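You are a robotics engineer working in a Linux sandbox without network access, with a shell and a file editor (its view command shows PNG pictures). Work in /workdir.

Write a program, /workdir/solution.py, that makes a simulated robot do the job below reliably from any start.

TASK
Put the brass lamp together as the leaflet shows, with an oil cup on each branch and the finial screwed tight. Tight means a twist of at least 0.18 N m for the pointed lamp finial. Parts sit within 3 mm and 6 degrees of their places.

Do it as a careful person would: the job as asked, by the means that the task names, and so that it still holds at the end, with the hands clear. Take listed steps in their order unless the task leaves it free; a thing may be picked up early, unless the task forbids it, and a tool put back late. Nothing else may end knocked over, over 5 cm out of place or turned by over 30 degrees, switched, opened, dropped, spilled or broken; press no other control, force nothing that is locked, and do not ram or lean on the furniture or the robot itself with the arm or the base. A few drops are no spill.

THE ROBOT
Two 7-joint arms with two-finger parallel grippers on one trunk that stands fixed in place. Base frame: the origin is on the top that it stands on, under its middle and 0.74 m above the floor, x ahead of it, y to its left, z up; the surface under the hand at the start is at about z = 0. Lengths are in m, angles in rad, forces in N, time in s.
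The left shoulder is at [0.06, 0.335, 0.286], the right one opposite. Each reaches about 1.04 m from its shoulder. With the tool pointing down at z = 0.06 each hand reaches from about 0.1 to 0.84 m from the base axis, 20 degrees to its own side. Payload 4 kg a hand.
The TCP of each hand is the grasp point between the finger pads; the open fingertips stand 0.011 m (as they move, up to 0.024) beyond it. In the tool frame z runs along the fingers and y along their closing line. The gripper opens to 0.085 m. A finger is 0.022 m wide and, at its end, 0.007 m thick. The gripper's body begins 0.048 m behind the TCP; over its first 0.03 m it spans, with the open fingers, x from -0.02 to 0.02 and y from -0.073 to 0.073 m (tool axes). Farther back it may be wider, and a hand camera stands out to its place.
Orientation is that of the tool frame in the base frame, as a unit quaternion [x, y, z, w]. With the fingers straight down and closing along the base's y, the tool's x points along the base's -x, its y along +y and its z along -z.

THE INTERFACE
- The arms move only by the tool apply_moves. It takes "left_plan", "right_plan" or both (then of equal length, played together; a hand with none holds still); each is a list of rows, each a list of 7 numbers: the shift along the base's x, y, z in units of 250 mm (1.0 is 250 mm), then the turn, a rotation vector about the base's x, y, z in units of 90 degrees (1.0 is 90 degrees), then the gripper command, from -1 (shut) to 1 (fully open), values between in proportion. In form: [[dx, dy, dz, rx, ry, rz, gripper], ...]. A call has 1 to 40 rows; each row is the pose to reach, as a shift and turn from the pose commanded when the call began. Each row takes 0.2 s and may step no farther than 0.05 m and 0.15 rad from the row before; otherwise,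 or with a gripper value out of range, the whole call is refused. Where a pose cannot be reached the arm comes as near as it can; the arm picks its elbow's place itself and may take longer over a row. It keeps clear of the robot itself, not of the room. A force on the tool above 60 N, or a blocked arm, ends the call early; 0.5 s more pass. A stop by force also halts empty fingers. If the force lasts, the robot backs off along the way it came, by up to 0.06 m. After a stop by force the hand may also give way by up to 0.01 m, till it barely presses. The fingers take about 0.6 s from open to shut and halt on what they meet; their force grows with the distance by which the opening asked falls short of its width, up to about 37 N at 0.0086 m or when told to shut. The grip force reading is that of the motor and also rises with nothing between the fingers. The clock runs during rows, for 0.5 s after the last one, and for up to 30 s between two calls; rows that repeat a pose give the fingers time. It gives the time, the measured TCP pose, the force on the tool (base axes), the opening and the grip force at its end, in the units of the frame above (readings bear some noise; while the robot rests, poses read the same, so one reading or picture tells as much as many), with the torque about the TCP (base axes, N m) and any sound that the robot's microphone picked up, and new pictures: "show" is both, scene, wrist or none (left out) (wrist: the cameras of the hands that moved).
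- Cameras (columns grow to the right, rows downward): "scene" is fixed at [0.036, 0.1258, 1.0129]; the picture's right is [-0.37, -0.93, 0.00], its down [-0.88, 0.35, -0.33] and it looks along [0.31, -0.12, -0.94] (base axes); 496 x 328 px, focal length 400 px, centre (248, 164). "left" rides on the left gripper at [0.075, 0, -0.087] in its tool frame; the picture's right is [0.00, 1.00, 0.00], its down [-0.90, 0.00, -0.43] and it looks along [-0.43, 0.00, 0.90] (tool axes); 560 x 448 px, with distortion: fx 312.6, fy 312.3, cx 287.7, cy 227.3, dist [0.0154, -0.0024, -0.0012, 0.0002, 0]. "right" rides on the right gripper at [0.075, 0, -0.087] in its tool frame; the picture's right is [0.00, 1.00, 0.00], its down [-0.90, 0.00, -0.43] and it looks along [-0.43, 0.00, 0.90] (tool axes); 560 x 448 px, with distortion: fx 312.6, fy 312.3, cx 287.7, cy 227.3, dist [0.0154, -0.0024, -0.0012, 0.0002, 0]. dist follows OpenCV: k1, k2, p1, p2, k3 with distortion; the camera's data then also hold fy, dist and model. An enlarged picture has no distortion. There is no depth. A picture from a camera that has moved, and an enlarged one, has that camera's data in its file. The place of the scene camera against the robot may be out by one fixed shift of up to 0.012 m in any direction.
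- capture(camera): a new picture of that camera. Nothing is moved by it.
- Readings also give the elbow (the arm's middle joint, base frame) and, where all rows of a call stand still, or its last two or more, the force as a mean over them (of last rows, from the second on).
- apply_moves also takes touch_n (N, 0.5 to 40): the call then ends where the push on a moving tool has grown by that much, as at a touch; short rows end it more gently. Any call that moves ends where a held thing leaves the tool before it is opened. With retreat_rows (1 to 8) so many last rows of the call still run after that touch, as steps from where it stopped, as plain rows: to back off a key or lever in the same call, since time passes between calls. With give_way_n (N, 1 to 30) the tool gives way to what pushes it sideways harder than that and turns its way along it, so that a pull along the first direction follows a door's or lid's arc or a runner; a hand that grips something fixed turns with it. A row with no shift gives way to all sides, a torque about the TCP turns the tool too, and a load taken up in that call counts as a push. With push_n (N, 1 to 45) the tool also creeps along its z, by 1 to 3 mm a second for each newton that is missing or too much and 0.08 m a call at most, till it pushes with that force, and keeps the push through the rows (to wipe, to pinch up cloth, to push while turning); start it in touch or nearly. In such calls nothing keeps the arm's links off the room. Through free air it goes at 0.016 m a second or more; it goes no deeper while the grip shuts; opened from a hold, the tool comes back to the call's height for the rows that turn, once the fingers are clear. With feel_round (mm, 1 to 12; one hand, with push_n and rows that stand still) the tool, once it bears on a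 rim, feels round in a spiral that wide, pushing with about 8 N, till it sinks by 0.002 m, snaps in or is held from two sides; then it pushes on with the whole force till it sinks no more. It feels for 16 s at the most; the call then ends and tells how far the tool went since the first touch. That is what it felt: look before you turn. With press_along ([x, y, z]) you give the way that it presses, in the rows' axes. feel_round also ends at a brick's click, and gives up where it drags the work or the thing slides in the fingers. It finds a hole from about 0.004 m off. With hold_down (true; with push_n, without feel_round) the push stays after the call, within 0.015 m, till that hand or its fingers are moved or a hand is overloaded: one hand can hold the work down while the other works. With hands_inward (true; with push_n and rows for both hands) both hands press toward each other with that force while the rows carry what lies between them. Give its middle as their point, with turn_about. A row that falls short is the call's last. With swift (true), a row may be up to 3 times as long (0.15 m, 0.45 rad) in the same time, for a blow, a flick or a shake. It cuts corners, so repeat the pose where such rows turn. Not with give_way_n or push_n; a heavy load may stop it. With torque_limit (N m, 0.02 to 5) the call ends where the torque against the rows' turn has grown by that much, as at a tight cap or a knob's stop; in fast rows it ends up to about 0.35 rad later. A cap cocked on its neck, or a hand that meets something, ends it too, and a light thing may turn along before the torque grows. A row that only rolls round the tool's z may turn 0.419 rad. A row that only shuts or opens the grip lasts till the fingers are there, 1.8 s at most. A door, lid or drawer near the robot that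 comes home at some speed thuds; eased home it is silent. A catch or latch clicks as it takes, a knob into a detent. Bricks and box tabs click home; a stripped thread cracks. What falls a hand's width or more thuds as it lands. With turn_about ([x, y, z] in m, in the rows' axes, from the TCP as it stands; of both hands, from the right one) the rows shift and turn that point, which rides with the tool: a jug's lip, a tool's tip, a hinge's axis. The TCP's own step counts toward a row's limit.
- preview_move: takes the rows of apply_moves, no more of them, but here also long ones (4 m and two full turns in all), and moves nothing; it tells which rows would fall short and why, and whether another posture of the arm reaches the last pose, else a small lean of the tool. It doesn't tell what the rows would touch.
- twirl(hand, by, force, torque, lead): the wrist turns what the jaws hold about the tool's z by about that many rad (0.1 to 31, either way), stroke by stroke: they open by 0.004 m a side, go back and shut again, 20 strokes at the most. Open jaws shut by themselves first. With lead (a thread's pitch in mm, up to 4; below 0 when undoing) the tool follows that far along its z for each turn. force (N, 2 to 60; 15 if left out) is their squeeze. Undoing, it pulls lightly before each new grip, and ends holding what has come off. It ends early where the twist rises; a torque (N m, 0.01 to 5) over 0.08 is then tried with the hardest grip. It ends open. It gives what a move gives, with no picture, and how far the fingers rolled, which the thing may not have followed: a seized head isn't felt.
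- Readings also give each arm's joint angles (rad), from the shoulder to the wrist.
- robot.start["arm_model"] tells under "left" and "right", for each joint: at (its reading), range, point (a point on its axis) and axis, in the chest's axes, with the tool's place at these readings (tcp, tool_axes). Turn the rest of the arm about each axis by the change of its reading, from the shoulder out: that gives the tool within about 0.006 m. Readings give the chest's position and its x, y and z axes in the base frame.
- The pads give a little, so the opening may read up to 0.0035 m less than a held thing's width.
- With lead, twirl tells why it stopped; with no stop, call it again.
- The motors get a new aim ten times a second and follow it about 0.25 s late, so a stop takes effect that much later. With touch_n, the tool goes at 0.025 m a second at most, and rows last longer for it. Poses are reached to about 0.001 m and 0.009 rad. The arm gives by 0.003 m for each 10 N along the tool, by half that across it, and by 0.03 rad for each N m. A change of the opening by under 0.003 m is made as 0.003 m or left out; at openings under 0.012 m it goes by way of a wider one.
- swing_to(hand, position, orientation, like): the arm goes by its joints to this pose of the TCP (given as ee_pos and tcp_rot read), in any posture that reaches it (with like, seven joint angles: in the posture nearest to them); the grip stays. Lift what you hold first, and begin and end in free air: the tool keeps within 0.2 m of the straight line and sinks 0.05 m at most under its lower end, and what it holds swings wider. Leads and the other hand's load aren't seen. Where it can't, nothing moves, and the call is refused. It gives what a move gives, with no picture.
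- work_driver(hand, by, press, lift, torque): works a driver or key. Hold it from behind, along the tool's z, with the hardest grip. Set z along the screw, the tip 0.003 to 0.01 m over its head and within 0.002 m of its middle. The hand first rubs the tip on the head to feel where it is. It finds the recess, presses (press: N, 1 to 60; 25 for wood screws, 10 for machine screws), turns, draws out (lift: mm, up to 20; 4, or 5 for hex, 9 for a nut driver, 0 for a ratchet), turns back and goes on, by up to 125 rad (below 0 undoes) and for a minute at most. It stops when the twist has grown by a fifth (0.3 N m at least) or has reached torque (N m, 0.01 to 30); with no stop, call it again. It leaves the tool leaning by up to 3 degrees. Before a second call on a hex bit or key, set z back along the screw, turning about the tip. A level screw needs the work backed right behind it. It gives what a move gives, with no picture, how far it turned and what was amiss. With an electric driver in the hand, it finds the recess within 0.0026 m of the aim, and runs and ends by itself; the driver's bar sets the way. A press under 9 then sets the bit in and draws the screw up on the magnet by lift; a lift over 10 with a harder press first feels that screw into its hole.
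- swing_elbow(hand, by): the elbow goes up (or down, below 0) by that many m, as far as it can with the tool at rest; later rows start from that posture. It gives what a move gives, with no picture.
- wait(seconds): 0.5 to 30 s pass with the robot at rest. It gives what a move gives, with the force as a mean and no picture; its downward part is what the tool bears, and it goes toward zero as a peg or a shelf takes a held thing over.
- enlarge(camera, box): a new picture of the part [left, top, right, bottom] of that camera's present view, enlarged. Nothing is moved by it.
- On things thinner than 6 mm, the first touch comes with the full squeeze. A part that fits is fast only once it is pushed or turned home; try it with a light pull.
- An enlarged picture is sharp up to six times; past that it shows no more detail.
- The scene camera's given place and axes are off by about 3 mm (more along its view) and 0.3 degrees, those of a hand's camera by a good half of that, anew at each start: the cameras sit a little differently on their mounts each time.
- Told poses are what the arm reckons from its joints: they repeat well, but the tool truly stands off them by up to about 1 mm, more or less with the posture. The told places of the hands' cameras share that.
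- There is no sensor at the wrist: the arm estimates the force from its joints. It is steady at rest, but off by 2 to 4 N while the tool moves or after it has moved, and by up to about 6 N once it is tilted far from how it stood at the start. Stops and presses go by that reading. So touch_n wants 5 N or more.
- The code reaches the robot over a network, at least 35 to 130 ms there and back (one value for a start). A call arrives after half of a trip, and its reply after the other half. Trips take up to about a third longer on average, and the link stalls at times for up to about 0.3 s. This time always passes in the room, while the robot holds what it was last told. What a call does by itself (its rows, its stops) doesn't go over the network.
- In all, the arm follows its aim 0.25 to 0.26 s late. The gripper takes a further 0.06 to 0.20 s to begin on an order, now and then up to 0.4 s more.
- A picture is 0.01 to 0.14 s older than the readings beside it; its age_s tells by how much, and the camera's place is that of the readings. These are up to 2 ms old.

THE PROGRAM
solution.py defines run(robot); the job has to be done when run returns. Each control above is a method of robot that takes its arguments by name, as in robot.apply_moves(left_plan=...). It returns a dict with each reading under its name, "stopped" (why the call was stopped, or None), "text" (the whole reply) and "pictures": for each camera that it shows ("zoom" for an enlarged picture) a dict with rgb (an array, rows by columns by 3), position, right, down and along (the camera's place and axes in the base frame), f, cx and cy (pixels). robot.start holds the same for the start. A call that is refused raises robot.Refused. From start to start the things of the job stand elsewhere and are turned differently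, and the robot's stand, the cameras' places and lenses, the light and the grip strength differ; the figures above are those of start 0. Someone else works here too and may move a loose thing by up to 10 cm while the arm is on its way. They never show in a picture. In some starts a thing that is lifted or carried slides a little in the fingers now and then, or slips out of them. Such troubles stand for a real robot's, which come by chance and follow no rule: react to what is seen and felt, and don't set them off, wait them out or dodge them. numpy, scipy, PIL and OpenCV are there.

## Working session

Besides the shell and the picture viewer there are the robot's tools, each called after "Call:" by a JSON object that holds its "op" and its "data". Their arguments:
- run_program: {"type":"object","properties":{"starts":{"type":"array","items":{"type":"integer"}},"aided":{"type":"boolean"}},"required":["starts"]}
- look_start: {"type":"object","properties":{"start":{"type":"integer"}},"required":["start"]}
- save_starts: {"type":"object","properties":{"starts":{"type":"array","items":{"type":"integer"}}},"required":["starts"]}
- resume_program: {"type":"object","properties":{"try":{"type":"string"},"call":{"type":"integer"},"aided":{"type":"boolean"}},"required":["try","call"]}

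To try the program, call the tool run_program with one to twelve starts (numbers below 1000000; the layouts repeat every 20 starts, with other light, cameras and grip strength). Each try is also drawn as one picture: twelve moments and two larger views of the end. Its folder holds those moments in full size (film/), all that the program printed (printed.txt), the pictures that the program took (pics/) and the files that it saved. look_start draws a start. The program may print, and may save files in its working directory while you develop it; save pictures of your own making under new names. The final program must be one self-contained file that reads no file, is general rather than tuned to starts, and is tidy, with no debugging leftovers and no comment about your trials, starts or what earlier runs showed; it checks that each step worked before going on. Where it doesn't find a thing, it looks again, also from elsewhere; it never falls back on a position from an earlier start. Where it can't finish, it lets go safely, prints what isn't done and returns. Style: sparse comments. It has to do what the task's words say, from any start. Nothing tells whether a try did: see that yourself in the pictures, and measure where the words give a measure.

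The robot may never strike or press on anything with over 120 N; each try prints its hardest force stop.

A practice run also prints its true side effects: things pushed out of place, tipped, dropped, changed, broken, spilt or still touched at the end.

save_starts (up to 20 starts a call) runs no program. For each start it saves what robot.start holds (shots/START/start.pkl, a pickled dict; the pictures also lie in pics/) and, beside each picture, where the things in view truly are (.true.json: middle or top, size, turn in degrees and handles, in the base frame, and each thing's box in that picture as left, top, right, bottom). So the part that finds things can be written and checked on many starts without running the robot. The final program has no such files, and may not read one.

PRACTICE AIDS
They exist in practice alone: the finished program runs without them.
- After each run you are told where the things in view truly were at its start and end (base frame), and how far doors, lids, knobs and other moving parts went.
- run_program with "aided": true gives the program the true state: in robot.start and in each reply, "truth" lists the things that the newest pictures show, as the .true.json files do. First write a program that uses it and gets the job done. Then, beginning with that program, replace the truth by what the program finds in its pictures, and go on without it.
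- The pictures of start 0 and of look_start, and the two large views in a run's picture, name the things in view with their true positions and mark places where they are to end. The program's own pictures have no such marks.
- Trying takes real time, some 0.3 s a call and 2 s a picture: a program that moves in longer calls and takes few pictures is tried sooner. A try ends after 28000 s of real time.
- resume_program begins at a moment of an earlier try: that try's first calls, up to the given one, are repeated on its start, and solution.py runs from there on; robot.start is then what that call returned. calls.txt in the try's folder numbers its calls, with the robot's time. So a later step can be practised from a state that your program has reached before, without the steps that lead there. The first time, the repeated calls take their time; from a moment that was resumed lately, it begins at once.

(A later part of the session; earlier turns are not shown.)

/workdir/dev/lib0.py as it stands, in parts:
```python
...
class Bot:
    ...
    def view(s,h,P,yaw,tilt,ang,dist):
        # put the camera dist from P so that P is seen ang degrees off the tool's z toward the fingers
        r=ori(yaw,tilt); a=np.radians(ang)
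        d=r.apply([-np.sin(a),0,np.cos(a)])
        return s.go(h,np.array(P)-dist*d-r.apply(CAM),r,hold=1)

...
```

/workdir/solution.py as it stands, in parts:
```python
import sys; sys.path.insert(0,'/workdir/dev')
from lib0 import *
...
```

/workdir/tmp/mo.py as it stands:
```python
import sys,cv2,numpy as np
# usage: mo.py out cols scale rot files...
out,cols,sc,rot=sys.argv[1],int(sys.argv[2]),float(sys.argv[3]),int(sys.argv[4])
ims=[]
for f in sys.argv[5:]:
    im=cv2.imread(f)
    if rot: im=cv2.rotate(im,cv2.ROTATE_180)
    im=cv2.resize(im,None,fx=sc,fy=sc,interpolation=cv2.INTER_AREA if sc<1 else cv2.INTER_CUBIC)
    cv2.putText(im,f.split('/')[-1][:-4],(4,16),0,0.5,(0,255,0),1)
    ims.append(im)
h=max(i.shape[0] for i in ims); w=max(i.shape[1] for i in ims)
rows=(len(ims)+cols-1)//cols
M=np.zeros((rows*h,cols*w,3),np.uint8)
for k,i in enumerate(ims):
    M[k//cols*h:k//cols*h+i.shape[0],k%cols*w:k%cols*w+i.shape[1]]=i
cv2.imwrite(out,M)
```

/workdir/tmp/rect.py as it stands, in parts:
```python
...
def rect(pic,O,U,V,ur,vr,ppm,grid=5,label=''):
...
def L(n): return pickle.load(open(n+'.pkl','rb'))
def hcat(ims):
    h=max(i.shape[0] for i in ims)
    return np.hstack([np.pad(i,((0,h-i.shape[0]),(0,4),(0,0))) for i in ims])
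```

View /workdir/tmp/a.png

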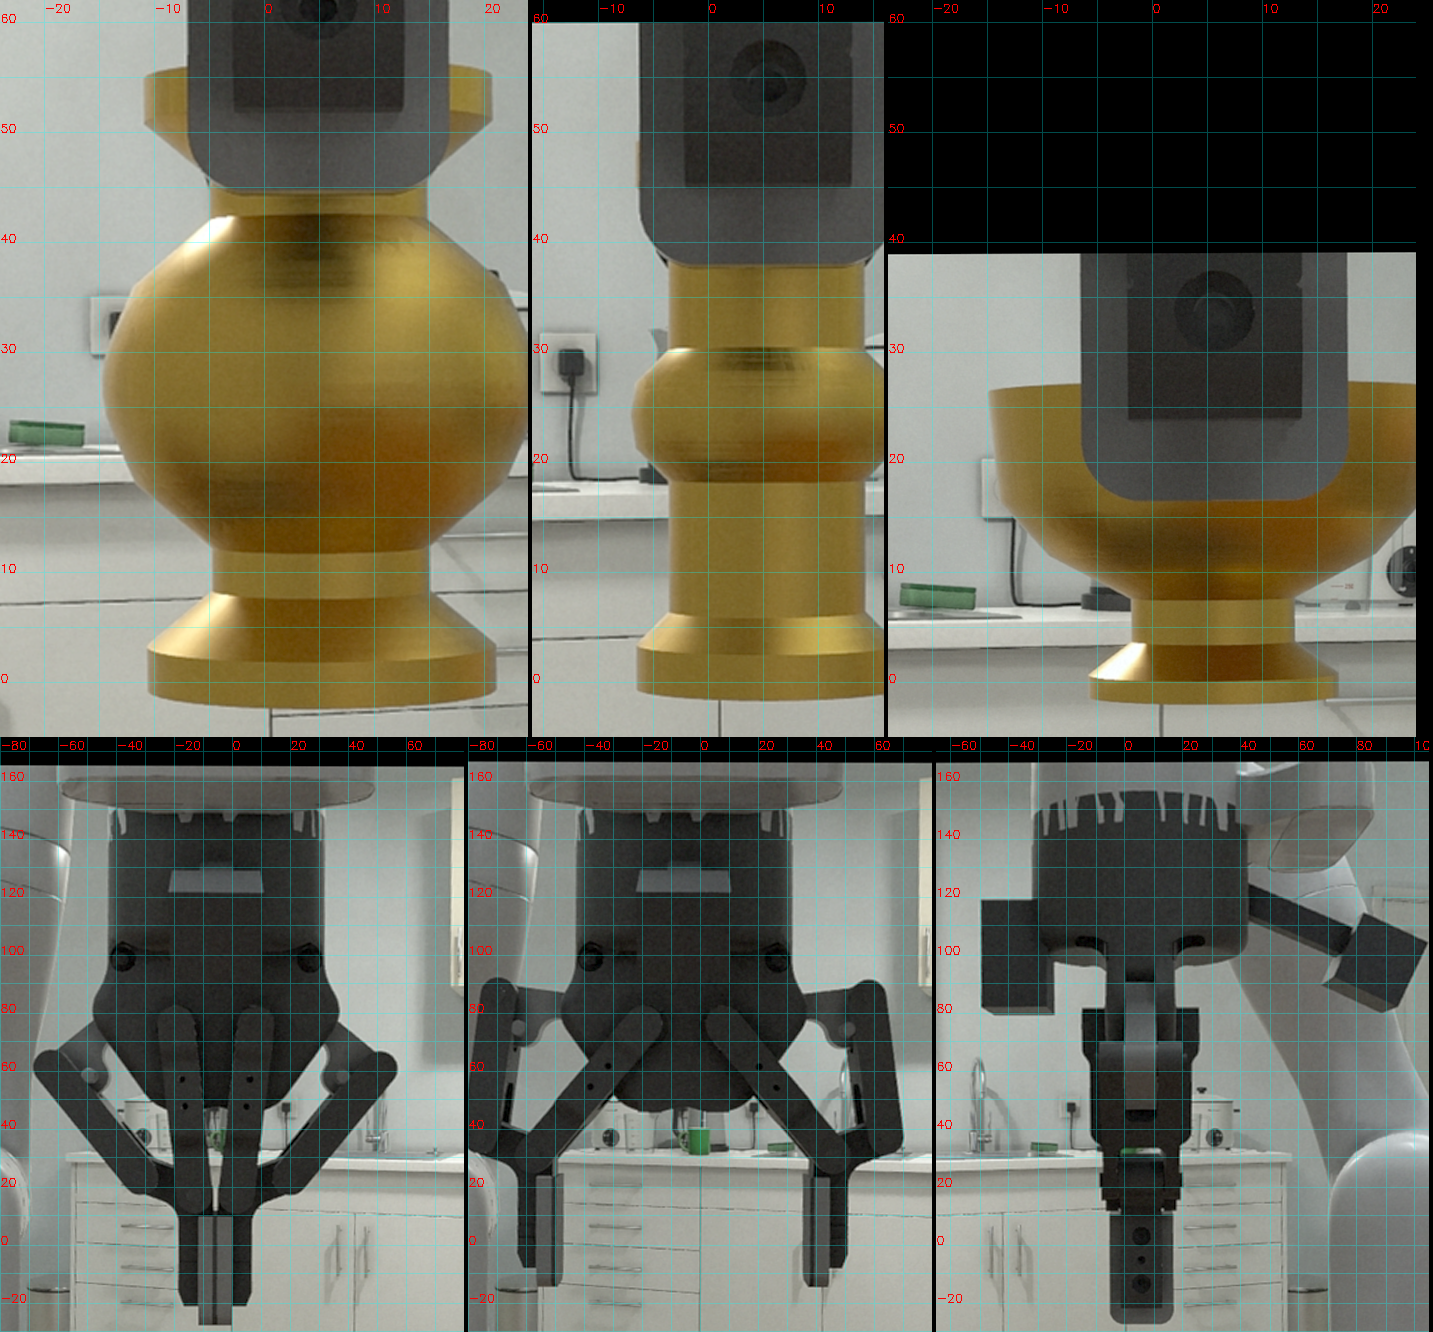

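```bash
cd /workdir; cat > tmp/t.py <<'E'
import sys; sys.path.insert(0,'tmp'); sys.path.insert(0,'dev')
from rect import *
pic,o=L('runs/004_start0/br_top')
def hit(pic,u,v,z):
    d=pic['along']+(u-pic['cx'])/pic['f']*pic['right']+(v-pic['cy'])/pic['f']*pic['down']
    return pic['position']+d*(z-pic['position'][2])/d[2]
a=np.radians(76.5); 
X=np.array([np.cos(a),np.sin(a),0]); Z=np.array([np.sin(a),-np.cos(a),0])
O=hit(pic,560-460,445-253,0.012)
print(pic['position'],O)
A=rect(pic,O,X,Z,(-12,84),(-22,28),11)
pic,o=L('runs/004_start0/fin_top')
O=hit(pic,560-490,445-283,0.015); a=np.radians(90-17)
B=rect(pic,O,[np.sin(a),-np.cos(a),0],[np.cos(a),np.sin(a),0.16],(-18,18),(-4,58),9)
pic,o=L('runs/005_start0/foot_base'); O=np.array([0.292,0.084,0]); d=O-pic['position']; U=np.cross(d,[0,0,1]); U/=np.linalg.norm(U)
C=rect(pic,O,U,[0,0,1],(-70,70),(-10,50),7)
pic,o=L('runs/005_start0/foot_tip')
D=rect(pic,O,U,[0,0,1],(-12,15),(160,202),10)
A=hcat([A,B]);B=hcat([C,D])
w=max(A.shape[1],B.shape[1])
cv2.imwrite('tmp/a.png',np.vstack([np.pad(i,((0,0),(0,w-i.shape[1]),(0,0))) for i in (A,B)]))
E
python3 tmp/t.py
```

```text
[0.2929 0.3302 0.2039] [0.28737971 0.29519836 0.012     ]
```

View /workdir/tmp/a.png

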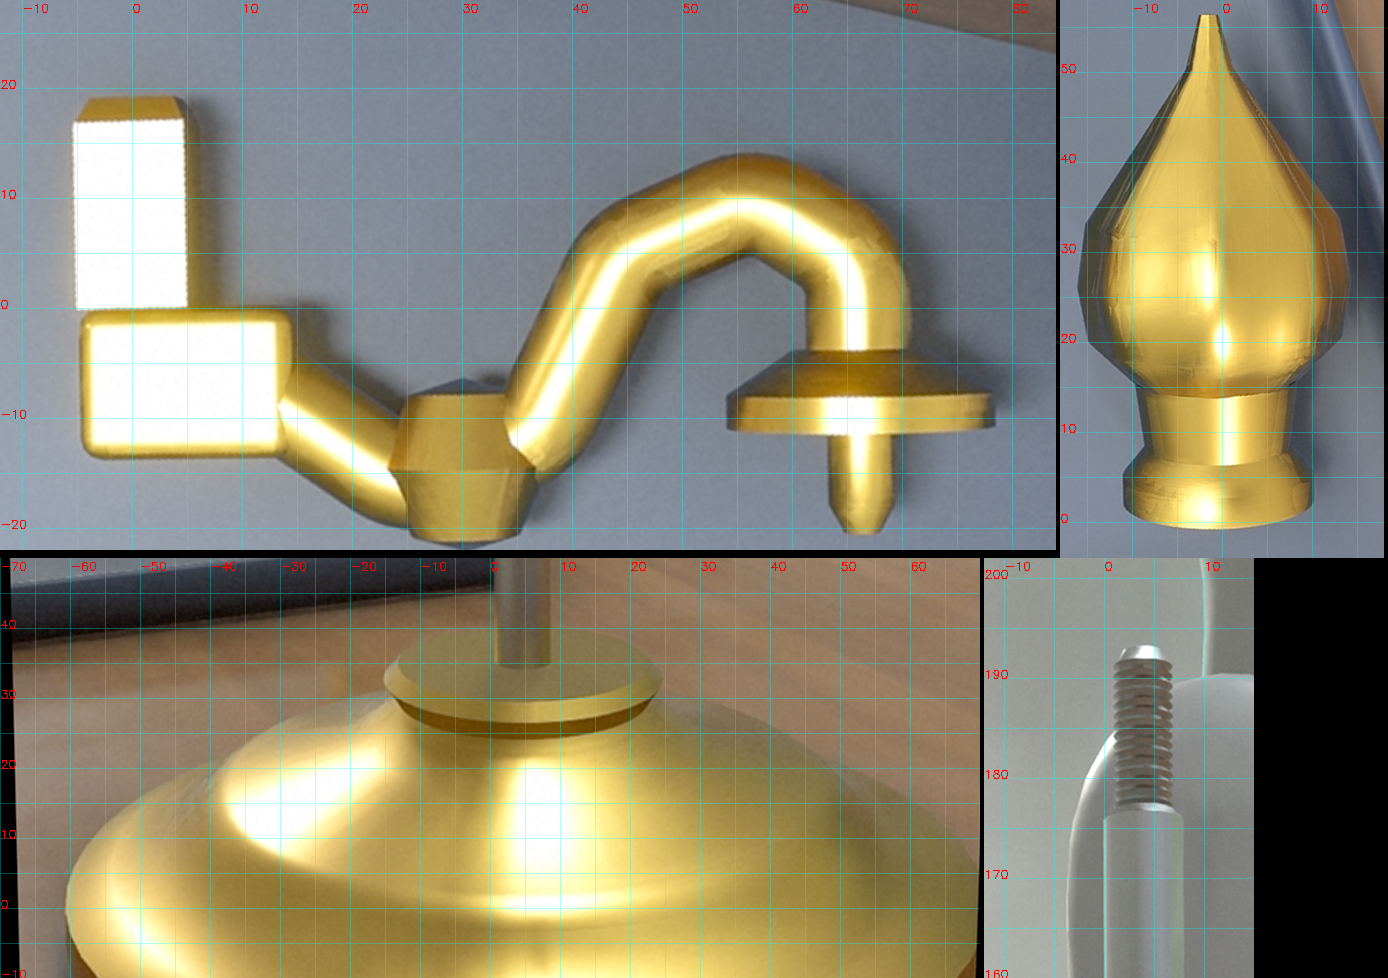

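```bash
cd /workdir; mkdir -p src
cat > src/a_geom.py <<'E'
"""Assembles the brass lamp: thick stem, hub, five branches, five cups, slim stem, bowl, finial."""
import itertools

import cv2
import numpy as np
from scipy import ndimage
from scipy.spatial import cKDTree
from scipy.spatial.transform import Rotation

MM = 1e-3
DEG = np.pi / 180
HANDS = ("left", "right")
OTHER = {"left": "right", "right": "left"}
X, Y, Z = np.eye(3)


class Setback(Exception):
    """A step did not work; the caller may try it again."""


# ---------------------------------------------------------------- poses (4 x 4, stackable)

def shift(x=0.0, y=0.0, z=0.0):
    T = np.eye(4)
    T[:3, 3] = x, y, z
    return T


def turn(vector):
    vector = np.asarray(vector, float)
    T = np.tile(np.eye(4), vector.shape[:-1] + (1, 1))
    T[..., :3, :3] = Rotation.from_rotvec(vector.reshape(-1, 3)).as_matrix().reshape(T.shape[:-2] + (3, 3))
    return T


def spin(axis, angle):
    return turn(np.multiply.outer(angle, axis))


def inverse(T):
    return np.linalg.inv(T)


def carry(T, points):
    return points @ np.swapaxes(T[..., :3, :3], -1, -2) + (T[:3, 3] if T.ndim == 2 else T[..., None, :3, 3])


def moved(T, offset):
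    T = T.copy()
    T[..., :3, 3] += offset
    return T


def nudged(T, step):
    """T shifted by step[:3] and turned about its origin by step[3:], both in its own axes."""
    return T @ shift(*step[:3]) @ turn(step[3:])


def difference(A, B):
    D = inverse(A) @ B
    return np.r_[D[:3, 3], Rotation.from_matrix(D[:3, :3]).as_rotvec()]


def unit(v):
    return v / np.maximum(np.linalg.norm(v, axis=-1, keepdims=True), 1e-12)


def lean(T):
    return np.arccos(np.clip(T[..., 2, 2], -1, 1))


def heading(T):
    return np.arctan2(T[1, 0] - T[0, 1], T[0, 0] + T[1, 1])


def upright(T):
    return shift(*T[:3, 3]) @ spin(Z, heading(T))


def pointing(yaw, tilt):
    """Tool pointing down; its camera looks toward yaw, and the fingers lean that way by tilt."""
    return spin(Z, yaw) @ spin(Y, np.pi - np.asarray(tilt))


# ---------------------------------------------------------------- shapes (sizes in mm)

def loft(rings):
    """Closed mesh through rings of equally many points, which run anticlockwise."""
    rings = np.array(rings, float)
    count, n = rings.shape[:2]
    a = (np.arange(count - 1)[:, None] * n + np.arange(n)).ravel()
    b = a // n * n + (a + 1) % n
    return rings.reshape(-1, 3), np.r_[np.c_[a, b, b + n], np.c_[a, b + n, a + n]]


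def lathe(profile, n=36, at=(0, 0, 0), axis=Z):
    angle = np.arange(n) * 2 * np.pi / n
    points, faces = loft([np.c_[r * np.cos(angle), r * np.sin(angle), np.full(n, z)] for r, z in profile])
    return Rotation.align_vectors([axis], [Z])[0].apply(points) + at, faces


def prism(levels, at=(0, 0, 0), closed=True):
    """Rectangular levels (half x, half y, z), from below."""
    if closed:
        levels = [(0, 0, levels[0][2]), *levels, (0, 0, levels[-1][2])]
    points, faces = loft([[(x, y, z), (-x, y, z), (-x, -y, z), (x, -y, z)] for x, y, z in levels])
    return points + at, faces


def box(x0, x1, y0, y1, z0, z1):
    half = (x1 - x0) / 2, (y1 - y0) / 2
    return prism([(*half, z0), (*half, z1)], at=((x0 + x1) / 2, (y0 + y1) / 2, 0))


def tube(path, radius):
    pieces = []
    for (x0, z0), (x1, z1) in zip(path, path[1:]):
        along = np.array([x1 - x0, 0, z1 - z0])
        length = np.linalg.norm(along)
        arc = [(radius * np.cos(a), radius * np.sin(a)) for a in np.radians([0, 23, 46, 68, 90])]
        profile = [(r, -z) for r, z in arc[::-1]] + [(r, length + z) for r, z in arc]
        pieces.append(lathe(profile, 14, (x0, 0, z0), along / length))
    return pieces


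class Shape:
    """A union of meshes, with the edges that can show in a picture and points on its surface."""

    def __init__(self, *pieces, spacing=2.5):
        points, faces, base = [], [], 0
        for p, f in pieces:
            p, index = np.unique(np.round(p, 4) + 0.0, axis=0, return_inverse=True)
            points.append(p)
            faces.append(index.ravel()[f] + base)
            base += len(p)
        self.points, faces = np.vstack(points) * MM, np.vstack(faces)
        a, b, c = self.points[faces.T]
        normals = np.cross(b - a, c - a)
        area = np.linalg.norm(normals, axis=1) / 2
        keep = area > 1e-12
        self.faces, self.normals, area = faces[keep], unit(normals[keep]), area[keep]
        pairs = np.sort(self.faces[:, [0, 1, 1, 2, 2, 0]].reshape(-1, 2), axis=1)
        order = np.lexsort(pairs.T)
        twin = (pairs[order[1:]] == pairs[order[:-1]]).all(1)
        edges, sides = pairs[order[:-1][twin]], np.c_[order[:-1][twin], order[1:][twin]] // 3
        bend = (self.normals[sides[:, 0]] * self.normals[sides[:, 1]]).sum(1)
        real = bend < 0.99999
        self.edges, self.sides, self.sharp = edges[real], sides[real], bend[real] < np.cos(33 * DEG)
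        rng = np.random.default_rng(0)
        corners = self.points[self.faces[rng.choice(len(area), 12000, p=area / area.sum())]]
        cloud = np.r_[self.points, np.einsum("nk,nkd->nd", rng.dirichlet([1, 1, 1], len(corners)), corners)]
        self.cloud = cloud[np.unique(np.round(cloud / (spacing * MM)), axis=0, return_index=True)[1]]
        self.middle = (self.points.min(0) + self.points.max(0)) / 2
        self.radius = np.linalg.norm(self.points - self.middle, axis=1).max()

    def facing(self, eye):
        return ((eye - self.points[self.faces[:, 0]]) * self.normals).sum(1) > 0

    def landmarks(self, count):
        chosen, far = [], np.linalg.norm(self.cloud - self.middle, axis=1)
        for _ in range(count):
            chosen.append(self.cloud[far.argmax()])
            far = np.minimum(far, np.linalg.norm(self.cloud - chosen[-1], axis=1))
        return np.array(chosen)


E
cat > src/b_parts.py <<'E'
def mirrored(half, height, bore):
    """Closed profile of a bored part whose upper half mirrors the lower."""
    half = [(bore, 1), (bore + 1, 0), *half]
    return half + [(r, height - z) for r, z in half[::-1]] + half[:1]


def hub_pieces():
    pieces = [lathe(mirrored([(27.5, 0), (29, 1.5), (29, 7), (27.5, 8.5)], 20, 4.4), 40)]
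    for k in range(5):
        points, faces = prism([(5.4, 3.4, 14), (5.4, 3.4, 20.05), (5.45, 3.45, 20.05)], (SLOT / MM, 0, 0), False)
        pieces.append((carry(spin(Z, k * 72 * DEG), points), faces[:, ::-1]))
    return pieces


SLOT = 20 * MM                       # radius of the hub's slots
DISC = np.array([66, 0, 11]) * MM    # a branch's cup seat, from the top of its tab
ROD_TOP = 194.5 * MM
TRAY_FLOOR = 4 * MM

SHAPES = {
    "foot": Shape(lathe([(0, 0), (64, 0), (64, 6), (58, 11), (42, 16), (30, 25), (16, 31), (19, 34), (17, 36),
                         (0, 36)], 48),
                  lathe([(0, 36), (3.75, 36), (3.75, 177.5), (3, 178.5), (3, 193), (2, 194.5), (0, 194.5)], 16),
                  spacing=4),
    "thick stem": Shape(lathe(mirrored([(16, 0), (16, 4), (10, 9), (10, 13), (17, 20), (19.7, 26)], 56, 4.3))),
    "hub": Shape(*hub_pieces()),
    "branch": Shape(prism([(4, 2, -19.5), (5, 3, -17.5), (5, 3, 0)]),
                    prism([(8.9, 3.9, 0), (9.5, 4.5, 0.6), (9.5, 4.5, 12.9), (8.9, 3.9, 13.5)], (5, 0, 0)),
                    *tube([(13, 7.5), (24, 15), (35, 12.5), (44, -4), (56, -9.7), (65.5, -4), (66, 3)], 4.4),
                    lathe([(0, 7.5), (5, 7.5), (6.7, 14.5), (4.8, 21.5), (0, 21.5)], 20, (30, 0, 0)),
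                    lathe([(0, 4), (5, 4), (12, 8), (12, 11), (3, 11), (3, 17.5), (1.6, 20.5), (0, 20.5)], 24,
                          (66, 0, 0)), spacing=2),
    "cup": Shape(lathe([(0, 9), (3.4, 9), (3.4, 1), (4.6, 0), (11.3, 0), (11.3, 2), (7.4, 5), (7.4, 9), (15, 13),
                        (19.5, 19), (20.5, 28), (19, 28), (17.5, 20), (13, 15), (0, 12)], 32)),
    "slim stem": Shape(lathe(mirrored([(11.5, 0), (11.5, 4), (9, 7), (9, 19), (11.5, 22), (12, 25)], 50, 4.3))),
    "bowl": Shape(lathe([(4.4, 1), (5.4, 0), (14, 0), (22, 4), (28, 11), (29.5, 20), (28, 20), (26, 12), (20, 6),
                         (10, 5), (10, 15), (9, 16), (4.4, 16), (4.4, 1)], 40)),
    "finial": Shape(lathe([(0, 10), (3, 10), (3, 1), (4, 0), (10.3, 0), (10.3, 4), (7.5, 7), (8.5, 14), (13.8, 19),
                           (14.7, 25), (14, 31), (2.5, 47.5), (1, 54), (0, 54)], 24)),
}


E
cat > src/c_vision.py <<'E'
# ---------------------------------------------------------------- pictures

class View:
    """An undistorted picture. Camera axes: right, down, along. `hiding` holds (shape, pose) in the way."""

    def __init__(self, picture, hand, correction, hiding):
        self.told = np.eye(4)
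        self.told[:3, :3] = Rotation.from_matrix(
            np.c_[picture["right"], picture["down"], picture["along"]]).as_matrix()
        self.told[:3, 3] = picture["position"]
        self.camera = self.told @ correction
        self.hand, self.hiding, self.rgb = hand, hiding, picture["rgb"]
        self.f, self.centre = picture["f"], np.array([picture["cx"], picture["cy"]]) - 0.5
        self.size = np.array(self.rgb.shape[1::-1])
        self.cache = {}

    def project(self, points):
        p = carry(inverse(self.camera), points)
        return p[..., :2] / np.maximum(p[..., 2:], 0.005) * self.f + self.centre, p[..., 2]

    def ray(self, pixel):
        return unit(self.camera[:3, :3] @ np.r_[(pixel - self.centre) / self.f, 1])

    def inside(self, pixels, border=0):
        return ((pixels >= border) & (pixels <= self.size - 1 - border)).all(-1)

    def brass(self):
        """0 to 1 for each pixel: yellow beyond the wood's brown, or a glint next to that."""
        if "brass" not in self.cache:
            rgb = cv2.GaussianBlur(self.rgb.astype(np.float32), (0, 0), 0.7)
            r, g, b = np.log(rgb + 8).transpose(2, 0, 1)
            value = np.clip((1.6 * g - 0.6 * r - b - 0.35) / 0.35, 0, 1)
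            glint = (rgb[..., 0] > 242) & (rgb[..., 1] > 232)
            labels, count = ndimage.label(glint)
            touching = np.bincount(labels[ndimage.binary_dilation(value > 0.5, iterations=2)], minlength=count + 1)
            value[glint & (touching[labels] > 0)] = 1
            self.cache["brass"] = value
        return self.cache["brass"]

    def slopes(self, kind, blur):
        if (kind, blur) not in self.cache:
            image = self.brass()[..., None] if kind == "brass" else np.sqrt(self.rgb / np.float32(255))
            image = cv2.GaussianBlur(image, (0, 0), blur)
            self.cache[kind, blur] = [cv2.Sobel(image, -1, *d, ksize=3) * np.float32(blur / 3.2)
                                      for d in ((1, 0), (0, 1))]
        return self.cache[kind, blur]

    def cover(self, things):
        mask = np.zeros(self.size[::-1], np.uint8)
        for shape, pose in things:
            for corners in (self.triangles(shape, pose)[0] * 16).astype(np.int32):
                cv2.fillConvexPoly(mask, corners, 1, shift=4)
        return mask > 0

    def triangles(self, shape, pose):
        pixels, depth = self.project(carry(pose, shape.points))
        faces = shape.faces[shape.facing(carry(inverse(pose), self.camera[:3, 3]))]
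        faces = faces[(depth[faces] > 0.01).all(1)]
        return pixels[faces], depth[faces]

    def hidden(self, points, things, slack=1.2 * MM):
        pixels, depth = self.project(points)
        hidden = np.zeros(len(points), bool)
        for shape, pose in things:
            corners, far = self.triangles(shape, pose)
            low, high = corners.min(1), corners.max(1)
            i, t = np.nonzero((pixels[:, :1] >= low[:, 0]) & (pixels[:, :1] <= high[:, 0])
                              & (pixels[:, 1:] >= low[:, 1]) & (pixels[:, 1:] <= high[:, 1]))
            d = corners[t] - pixels[i, None]
            e, g = np.roll(d, -1, 1), np.roll(d, -2, 1)
            share = e[..., 0] * g[..., 1] - e[..., 1] * g[..., 0]
            share /= share.sum(1, keepdims=True) + 1e-12
            behind = (share / far[t]).sum(1) * (depth[i] - slack) > 1
            hidden[i[behind & (share > 1e-4).all(1)]] = True
        return hidden

    def outline(self, shape, pose, around, count=300):
        """Visible points on contours and creases, with the outward normal in the picture."""
        front = shape.facing(carry(inverse(pose), self.camera[:3, 3]))[shape.sides]
        contour = front[:, 0] != front[:, 1]
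        chosen = contour | (shape.sharp & front.all(1))
        ends = shape.points[shape.edges[chosen]]
        pixels = self.project(carry(pose, ends))[0]
        length = np.linalg.norm(pixels[:, 1] - pixels[:, 0], axis=1) * self.inside(pixels, -self.size[0]).all(1)
        total = np.cumsum(length)
        marks = (np.arange(2 * count) + 0.5) * total[-1] / (2 * count)
        i = np.searchsorted(total, marks)
        part = ((total[i] - marks) / np.maximum(length[i], 1e-9))[:, None]
        local = ends[i, 0] * part + ends[i, 1] * (1 - part)
        points = carry(pose, local)
        at = self.project(points)[0]
        normal = unit(pixels[i, 1] - pixels[i, 0])[:, ::-1] * [1, -1]
        out = self.project(carry(pose, local + shape.normals[shape.sides[chosen][i]].sum(1) * 1e-4))[0] - at
        normal *= np.where((out * normal).sum(1) < 0, -1, 1)[:, None]
        seen = self.inside(at, 4) & ~self.hidden(points, [(shape, pose), *around, *self.hiding])
        return local[seen], normal[seen], contour[chosen][i][seen]

    def edges_near(self, at, normal, reach, kind):
        """The strongest edges along each normal: offsets in pixels and confidences."""
        step = max(reach / 12, 0.75)
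        offsets = np.arange(-14, 15) * step
        grid = (at[:, None] + offsets[:, None] * normal[:, None]).astype(np.float32)
        gx, gy = (cv2.remap(g, grid, None, cv2.INTER_LINEAR, borderMode=cv2.BORDER_REPLICATE).reshape(*grid.shape[:2], -1)
                  for g in self.slopes(kind, 2 ** (round(2 * np.log2(max(step, 1))) / 2)))
        nx, ny = normal.T[:, :, None, None]
        across, along = gx * nx + gy * ny, np.linalg.norm(gy * nx - gx * ny, axis=2)
        power = -0.4 * across[..., 0] if kind == "brass" else np.linalg.norm(across, axis=2)
        a, b, c = power[:, :-2], power[:, 1:-1], power[:, 2:]
        sure = np.maximum(b - (0.4 if kind == "brass" else 1.5) * along[:, 1:-1] - 0.015, 0) * ((b > a) & (b >= c))
        where = offsets[1:-1] + step * np.clip(0.5 * (a - c) / np.minimum(a - 2 * b + c, -1e-9), -0.5, 0.5)
        best = np.argsort(-sure, axis=1)[:, :4]
        sure = np.take_along_axis(sure, best, 1)
        return np.take_along_axis(where, best, 1), sure / (sure + 0.08)


WIDE = (("brass", 8), ("brass", 4), ("brass", 2), ("colour", 1.5), ("colour", 0.8))
NEAR = (("colour", 3), ("colour", 2), ("colour", 1.2), ("colour", 0.8))


def spread(xyz, tilt, yaw):
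    """Standard deviations of a pose in its own axes, from mm and degrees."""
    return np.r_[np.broadcast_to(xyz, 3) * MM, np.broadcast_to(tilt, 2) * DEG, yaw * DEG]


def measure(view, shape, pose, kind, reach, around=()):
    """Edges near the model's outline, in m at the model, and how the pose and the camera move that outline."""
    local, normal, contour = view.outline(shape, pose, around)
    if kind == "brass":
        local, normal = local[contour], normal[contour]
    if len(local) < 8:
        return None
    points = carry(pose, local)
    at, depth = view.project(points)
    scale = depth / view.f
    offsets, sure = view.edges_near(at, normal, reach / scale.mean(), kind)
    pull = np.c_[normal, -(normal * (at - view.centre)).sum(1) / view.f]
    own = pull @ view.camera[:3, :3].T @ pose[:3, :3]
    seen = carry(inverse(view.camera), points)
    return offsets * scale[:, None], sure, np.c_[own, np.cross(local, own)], -np.c_[pull, np.cross(seen, pull)]


def settle(offsets, sure, slope, start, sigma, reach):
    """Robust Gauss-Newton step; `start` is the present departure from the prior with spread sigma."""
    step = np.zeros(len(sigma))
    for width in reach * np.array([0.6, 0.5, 0.4, 0.3, 0.25, 0.2, 0.2]):
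        like = sure * np.exp(-0.5 * ((offsets - (slope @ step)[:, None]) / width) ** 2)
        like /= like.sum(1, keepdims=True) + 0.15
        weight = 0.1 / width ** 2
        normal = weight * slope.T @ (slope * like.sum(1)[:, None]) + np.diag(sigma ** -2.0)
        step = np.linalg.solve(normal, weight * slope.T @ (like * offsets).sum(1) - start / sigma ** 2)
    return step


def fit(views, shape, guess, sigma, stages=WIDE, around=(), start=None):
    """Fits the shape's edges to the views. Returns the pose and the share of its outline that is borne out."""
    pose, score = guess if start is None else start, 0.0
    for kind, reach in stages:
        found = [m for m in (measure(v, shape, pose, kind, reach * MM, around) for v in views) if m]
        if not found:
            return pose, 0.0
        offsets, sure, slope, _ = map(np.vstack, zip(*found))
        step = settle(offsets, sure, slope, difference(guess, pose), sigma, reach * MM)
        pose = nudged(pose, step)
        miss = (offsets - (slope @ step)[:, None]) / (0.35 * reach * MM)
        score = (np.minimum(2 * sure, 1) * np.exp(-0.5 * miss ** 2)).max(1).mean()
    return pose, score


E
cat > build.sh <<'E'
#!/bin/sh
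cd /workdir; cat src/*.py > dev/core.py
E
chmod +x build.sh; ./build.sh
cat > dev/dbg.py <<'E'
import sys; sys.path.insert(0,'/workdir/dev')
import pickle, numpy as np, cv2
from core import *
np.set_printoptions(precision=3,suppress=True,linewidth=160)
def draw(v,things,label='',rot=False):
    im=v.rgb[:,:,::-1].copy()
    for t in things:
        shape,pose=t[:2]
        l,n,c=v.outline(shape,pose,t[2] if len(t)>2 else (),500)
        for p,k in zip(v.project(carry(pose,l))[0],c):
            im[int(round(p[1])),int(round(p[0]))]=(0,0,255) if k else (255,0,255)
            cv2.circle(im,(int(p[0]*16),int(p[1]*16)),10,(0,0,255) if k else (255,0,255),-1,cv2.LINE_AA,4)
    if rot: im=cv2.rotate(im,cv2.ROTATE_180)
    cv2.putText(im,label,(4,16),0,0.5,(0,255,0),1)
    return im
def grid(ims,cols,out='/workdir/tmp/a.png',sc=1):
    h=max(i.shape[0] for i in ims); w=max(i.shape[1] for i in ims); rows=(len(ims)+cols-1)//cols
    M=np.zeros((rows*h,cols*w,3),np.uint8)
    for k,i in enumerate(ims): M[k//cols*h:k//cols*h+i.shape[0],k%cols*w:k%cols*w+i.shape[1]]=i if i.ndim==3 else i[...,None]
    if sc!=1: M=cv2.resize(M,None,fx=sc,fy=sc,interpolation=cv2.INTER_AREA)
    cv2.imwrite(out,M)
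def LV(n,hand='left'): return View(pickle.load(open(n+'.pkl','rb'))[0],hand,np.eye(4),[])
def show(T): return f"{(T[:3,3]*1000).round(2)} ypr {Rotation.from_matrix(T[:3,:3]).as_euler('ZYX',degrees=True).round(1)}"
E
cat > tmp/t.py <<'E'
import sys,time; sys.path.insert(0,'dev')
from dbg import *
ims=[]
B=SHAPES['branch']
def mid(sh,p,Rm): return shift(*p)@Rm@shift(*-sh.middle)
for names,sh,g,sg in [(['004_start0/br_top','004_start0/br_40'],B,mid(B,[0.293,0.329,0.013],spin(Z,76*DEG)@spin(Y,-5*DEG)@spin(X,90*DEG)),spread(5,10,10)),
   (['004_start0/bu_top'],B,mid(B,[0.404,0.369,0.026],spin(Z,6*DEG)),spread(5,10,10)),
   (['004_start0/hub_top'],SHAPES['hub'],shift(0.146,-0.201,0)@spin(Z,-5*DEG),spread([5,5,2],.1,10)),
   (['004_start0/bowl_top'],SHAPES['bowl'],shift(0.248,-0.312,0.004),spread([5,5,2],.1,.1)),
   (['004_start0/fin_top'],SHAPES['finial'],mid(SHAPES['finial'],[0.441,-0.215,0.019],spin(Z,74*DEG)@spin(Y,81*DEG)),spread(5,10,.1)),
   (['005_start0/cup_side','005_start0/cup_below'],SHAPES['cup'],shift(0.296,-0.138,0.26),spread(5,3,.1)),
   (['005_start0/foot_base'],SHAPES['foot'],shift(0.288,0.086,0),spread(5,.1,.1)),
   ]:
    vs=[LV('runs/'+n) for n in names]; t=time.time()
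    T,s=fit(vs,sh,g,sg); print(names,show(T),round(s,2),time.time()-t)
    ims+=[draw(v,[(sh,T)]) for v in vs]
grid(ims,3)
E
python3 tmp/t.py
```

```text
['004_start0/br_top', '004_start0/br_40'] [287.98 295.63  12.81] ypr [75.   1.7 78.7] 0.11 0.14077544212341309
['004_start0/bu_top'] [369.18 366.08  23.06] ypr [ 5.8 -1.  -0.7] 0.62 0.04433560371398926
['004_start0/hub_top'] [ 145.45 -202.23    0.97] ypr [-5.5 -0.   0. ] 0.79 0.03815007209777832
['004_start0/bowl_top'] [ 247.95 -312.71    7.34] ypr [ 0. -0.  0.] 0.67 0.04326677322387695
['004_start0/fin_top'] [ 433.7  -240.58   16.56] ypr [74.  71.4  0. ] 0.54 0.04467916488647461
['005_start0/cup_side', '005_start0/cup_below'] [ 295.35 -137.32  258.77] ypr [ 0.   0.2 -0.2] 0.63 0.08226776123046875
['005_start0/foot_base'] [287.66  85.72  -1.21] ypr [-0.  0.  0.] 0.31 0.03776216506958008
```

View /workdir/tmp/a.png

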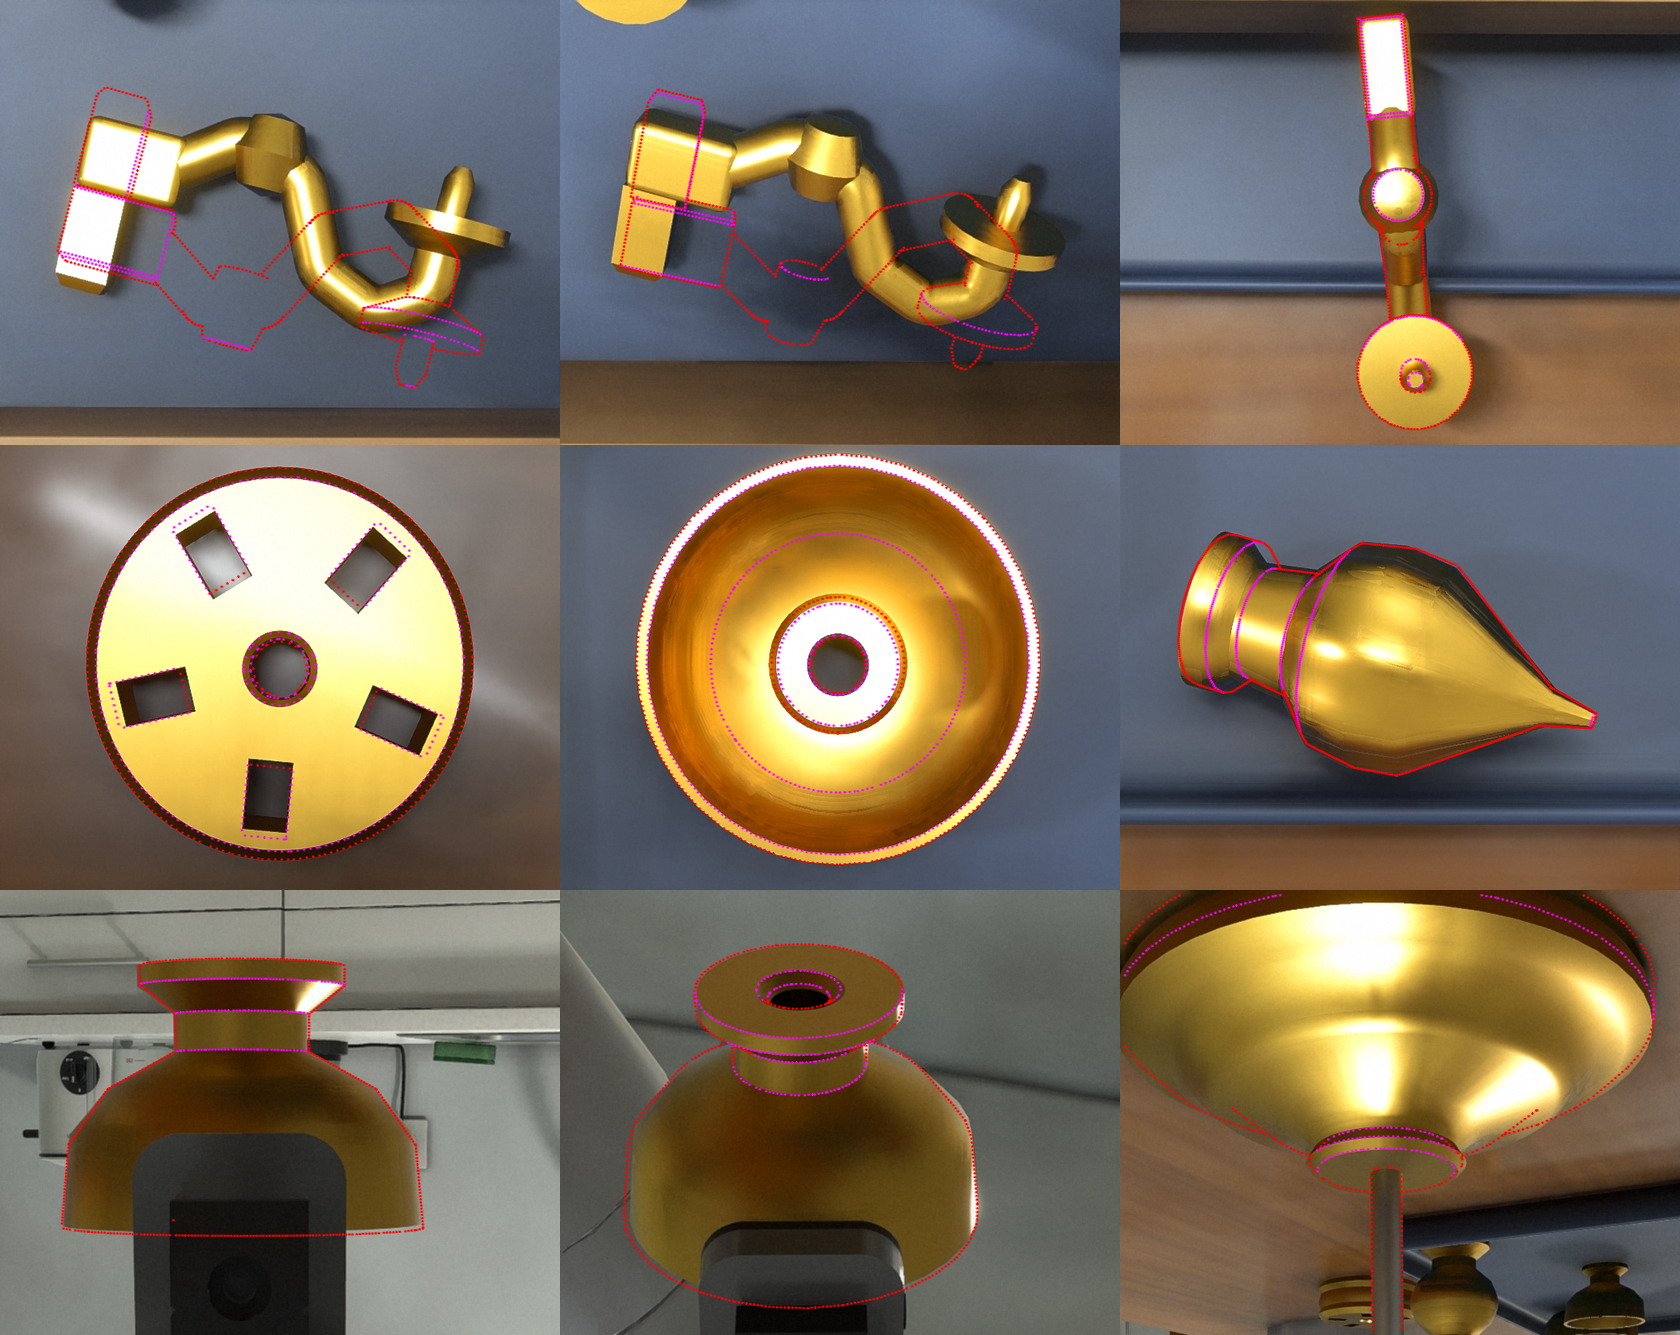

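```bash
cd /workdir; cat > tmp/t.py <<'E'
import sys,time; sys.path.insert(0,'dev')
from dbg import *
ims=[]
for s in range(10):
    d=pickle.load(open(f'shots/{s}/start.pkl','rb'))
    out=[]
    for h in HANDS:
        T=np.eye(4); T[:3,:3]=Rotation.from_quat(d[h+'_tcp_rot']).as_matrix(); T[:3,3]=d[h+'_ee_pos']
        v=View(d['pictures'][h],h,np.eye(4),[])
        M=inverse(T)@v.told
        out.append(f"{(M[:3,3]*1000).round(1)} {Rotation.from_matrix(M[:3,:3]).as_euler('ZYX',degrees=True).round(2)} f{v.f} {v.centre}")
        if h=='left' or 1: ims.append(cv2.resize((255*(v.rgb[262:312,:,::-1]/255.)**0.6).astype('u1')[:,np.r_[135:190,385:440]],None,fx=3,fy=3,interpolation=cv2.INTER_CUBIC))
    print(s,*out)
for i in ims: i[:,::30]=(0,255,0); i[::30]=(0,255,0)
grid(ims,4)
E
python3 tmp/t.py
```

```text
0 [ 75.1   0.9 -87.8] [ 90.06  -0.03 -25.43] f312.6 [287.2 226.8] [ 74.8  -0.5 -87.4] [ 90.11  -0.04 -25.42] f312.6 [287.2 226.8]
1 [ 76.5  -0.2 -87.5] [ 89.92  -0.01 -25.49] f312.6 [287.2 226.8] [ 74.5   0.2 -87.5] [ 89.92   0.02 -25.46] f312.6 [287.2 226.8]
2 [ 74.4  -1.  -87.6] [ 89.88   0.03 -25.53] f312.6 [287.2 226.8] [ 75.4   0.2 -87.4] [ 89.93   0.07 -25.53] f312.6 [287.2 226.8]
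3 [ 75.1  -1.2 -87.6] [ 89.96   0.1  -25.37] f312.6 [287.2 226.8] [ 75.2   0.6 -87.5] [ 90.01   0.05 -25.48] f312.6 [287.2 226.8]
4 [ 76.2   0.6 -87.4] [ 89.97  -0.01 -25.49] f312.6 [287.2 226.8] [ 74.8   0.1 -87.4] [ 90.04  -0.11 -25.48] f312.6 [287.2 226.8]
5 [ 75.8  -1.  -87.5] [ 89.84   0.06 -25.58] f312.6 [287.2 226.8] [ 75.    0.2 -87.5] [ 89.84   0.03 -25.51] f312.6 [287.2 226.8]
6 [ 75.9  -0.7 -87.6] [ 90.03   0.09 -25.49] f312.6 [287.2 226.8] [ 74.7   0.4 -87.5] [ 90.01   0.02 -25.57] f312.6 [287.2 226.8]
7 [ 75.7   0.8 -87.4] [ 90.07   0.03 -25.51] f312.6 [287.2 226.8] [ 74.7  -0.1 -87.5] [ 90.02   0.04 -25.47] f312.6 [287.2 226.8]
8 [ 74.8   1.1 -87.5] [ 90.03  -0.01 -25.49] f312.6 [287.2 226.8] [ 75.1  -0.3 -87.7] [ 90.07   0.02 -25.44] f312.6 [287.2 226.8]
9 [ 74.5  -0.9 -87.4] [ 90.03   0.03 -25.52] f312.6 [287.2 226.8] [ 75.4   0.2 -87.6] [ 89.98   0.01 -25.51] f312.6 [287.2 226.8]
```

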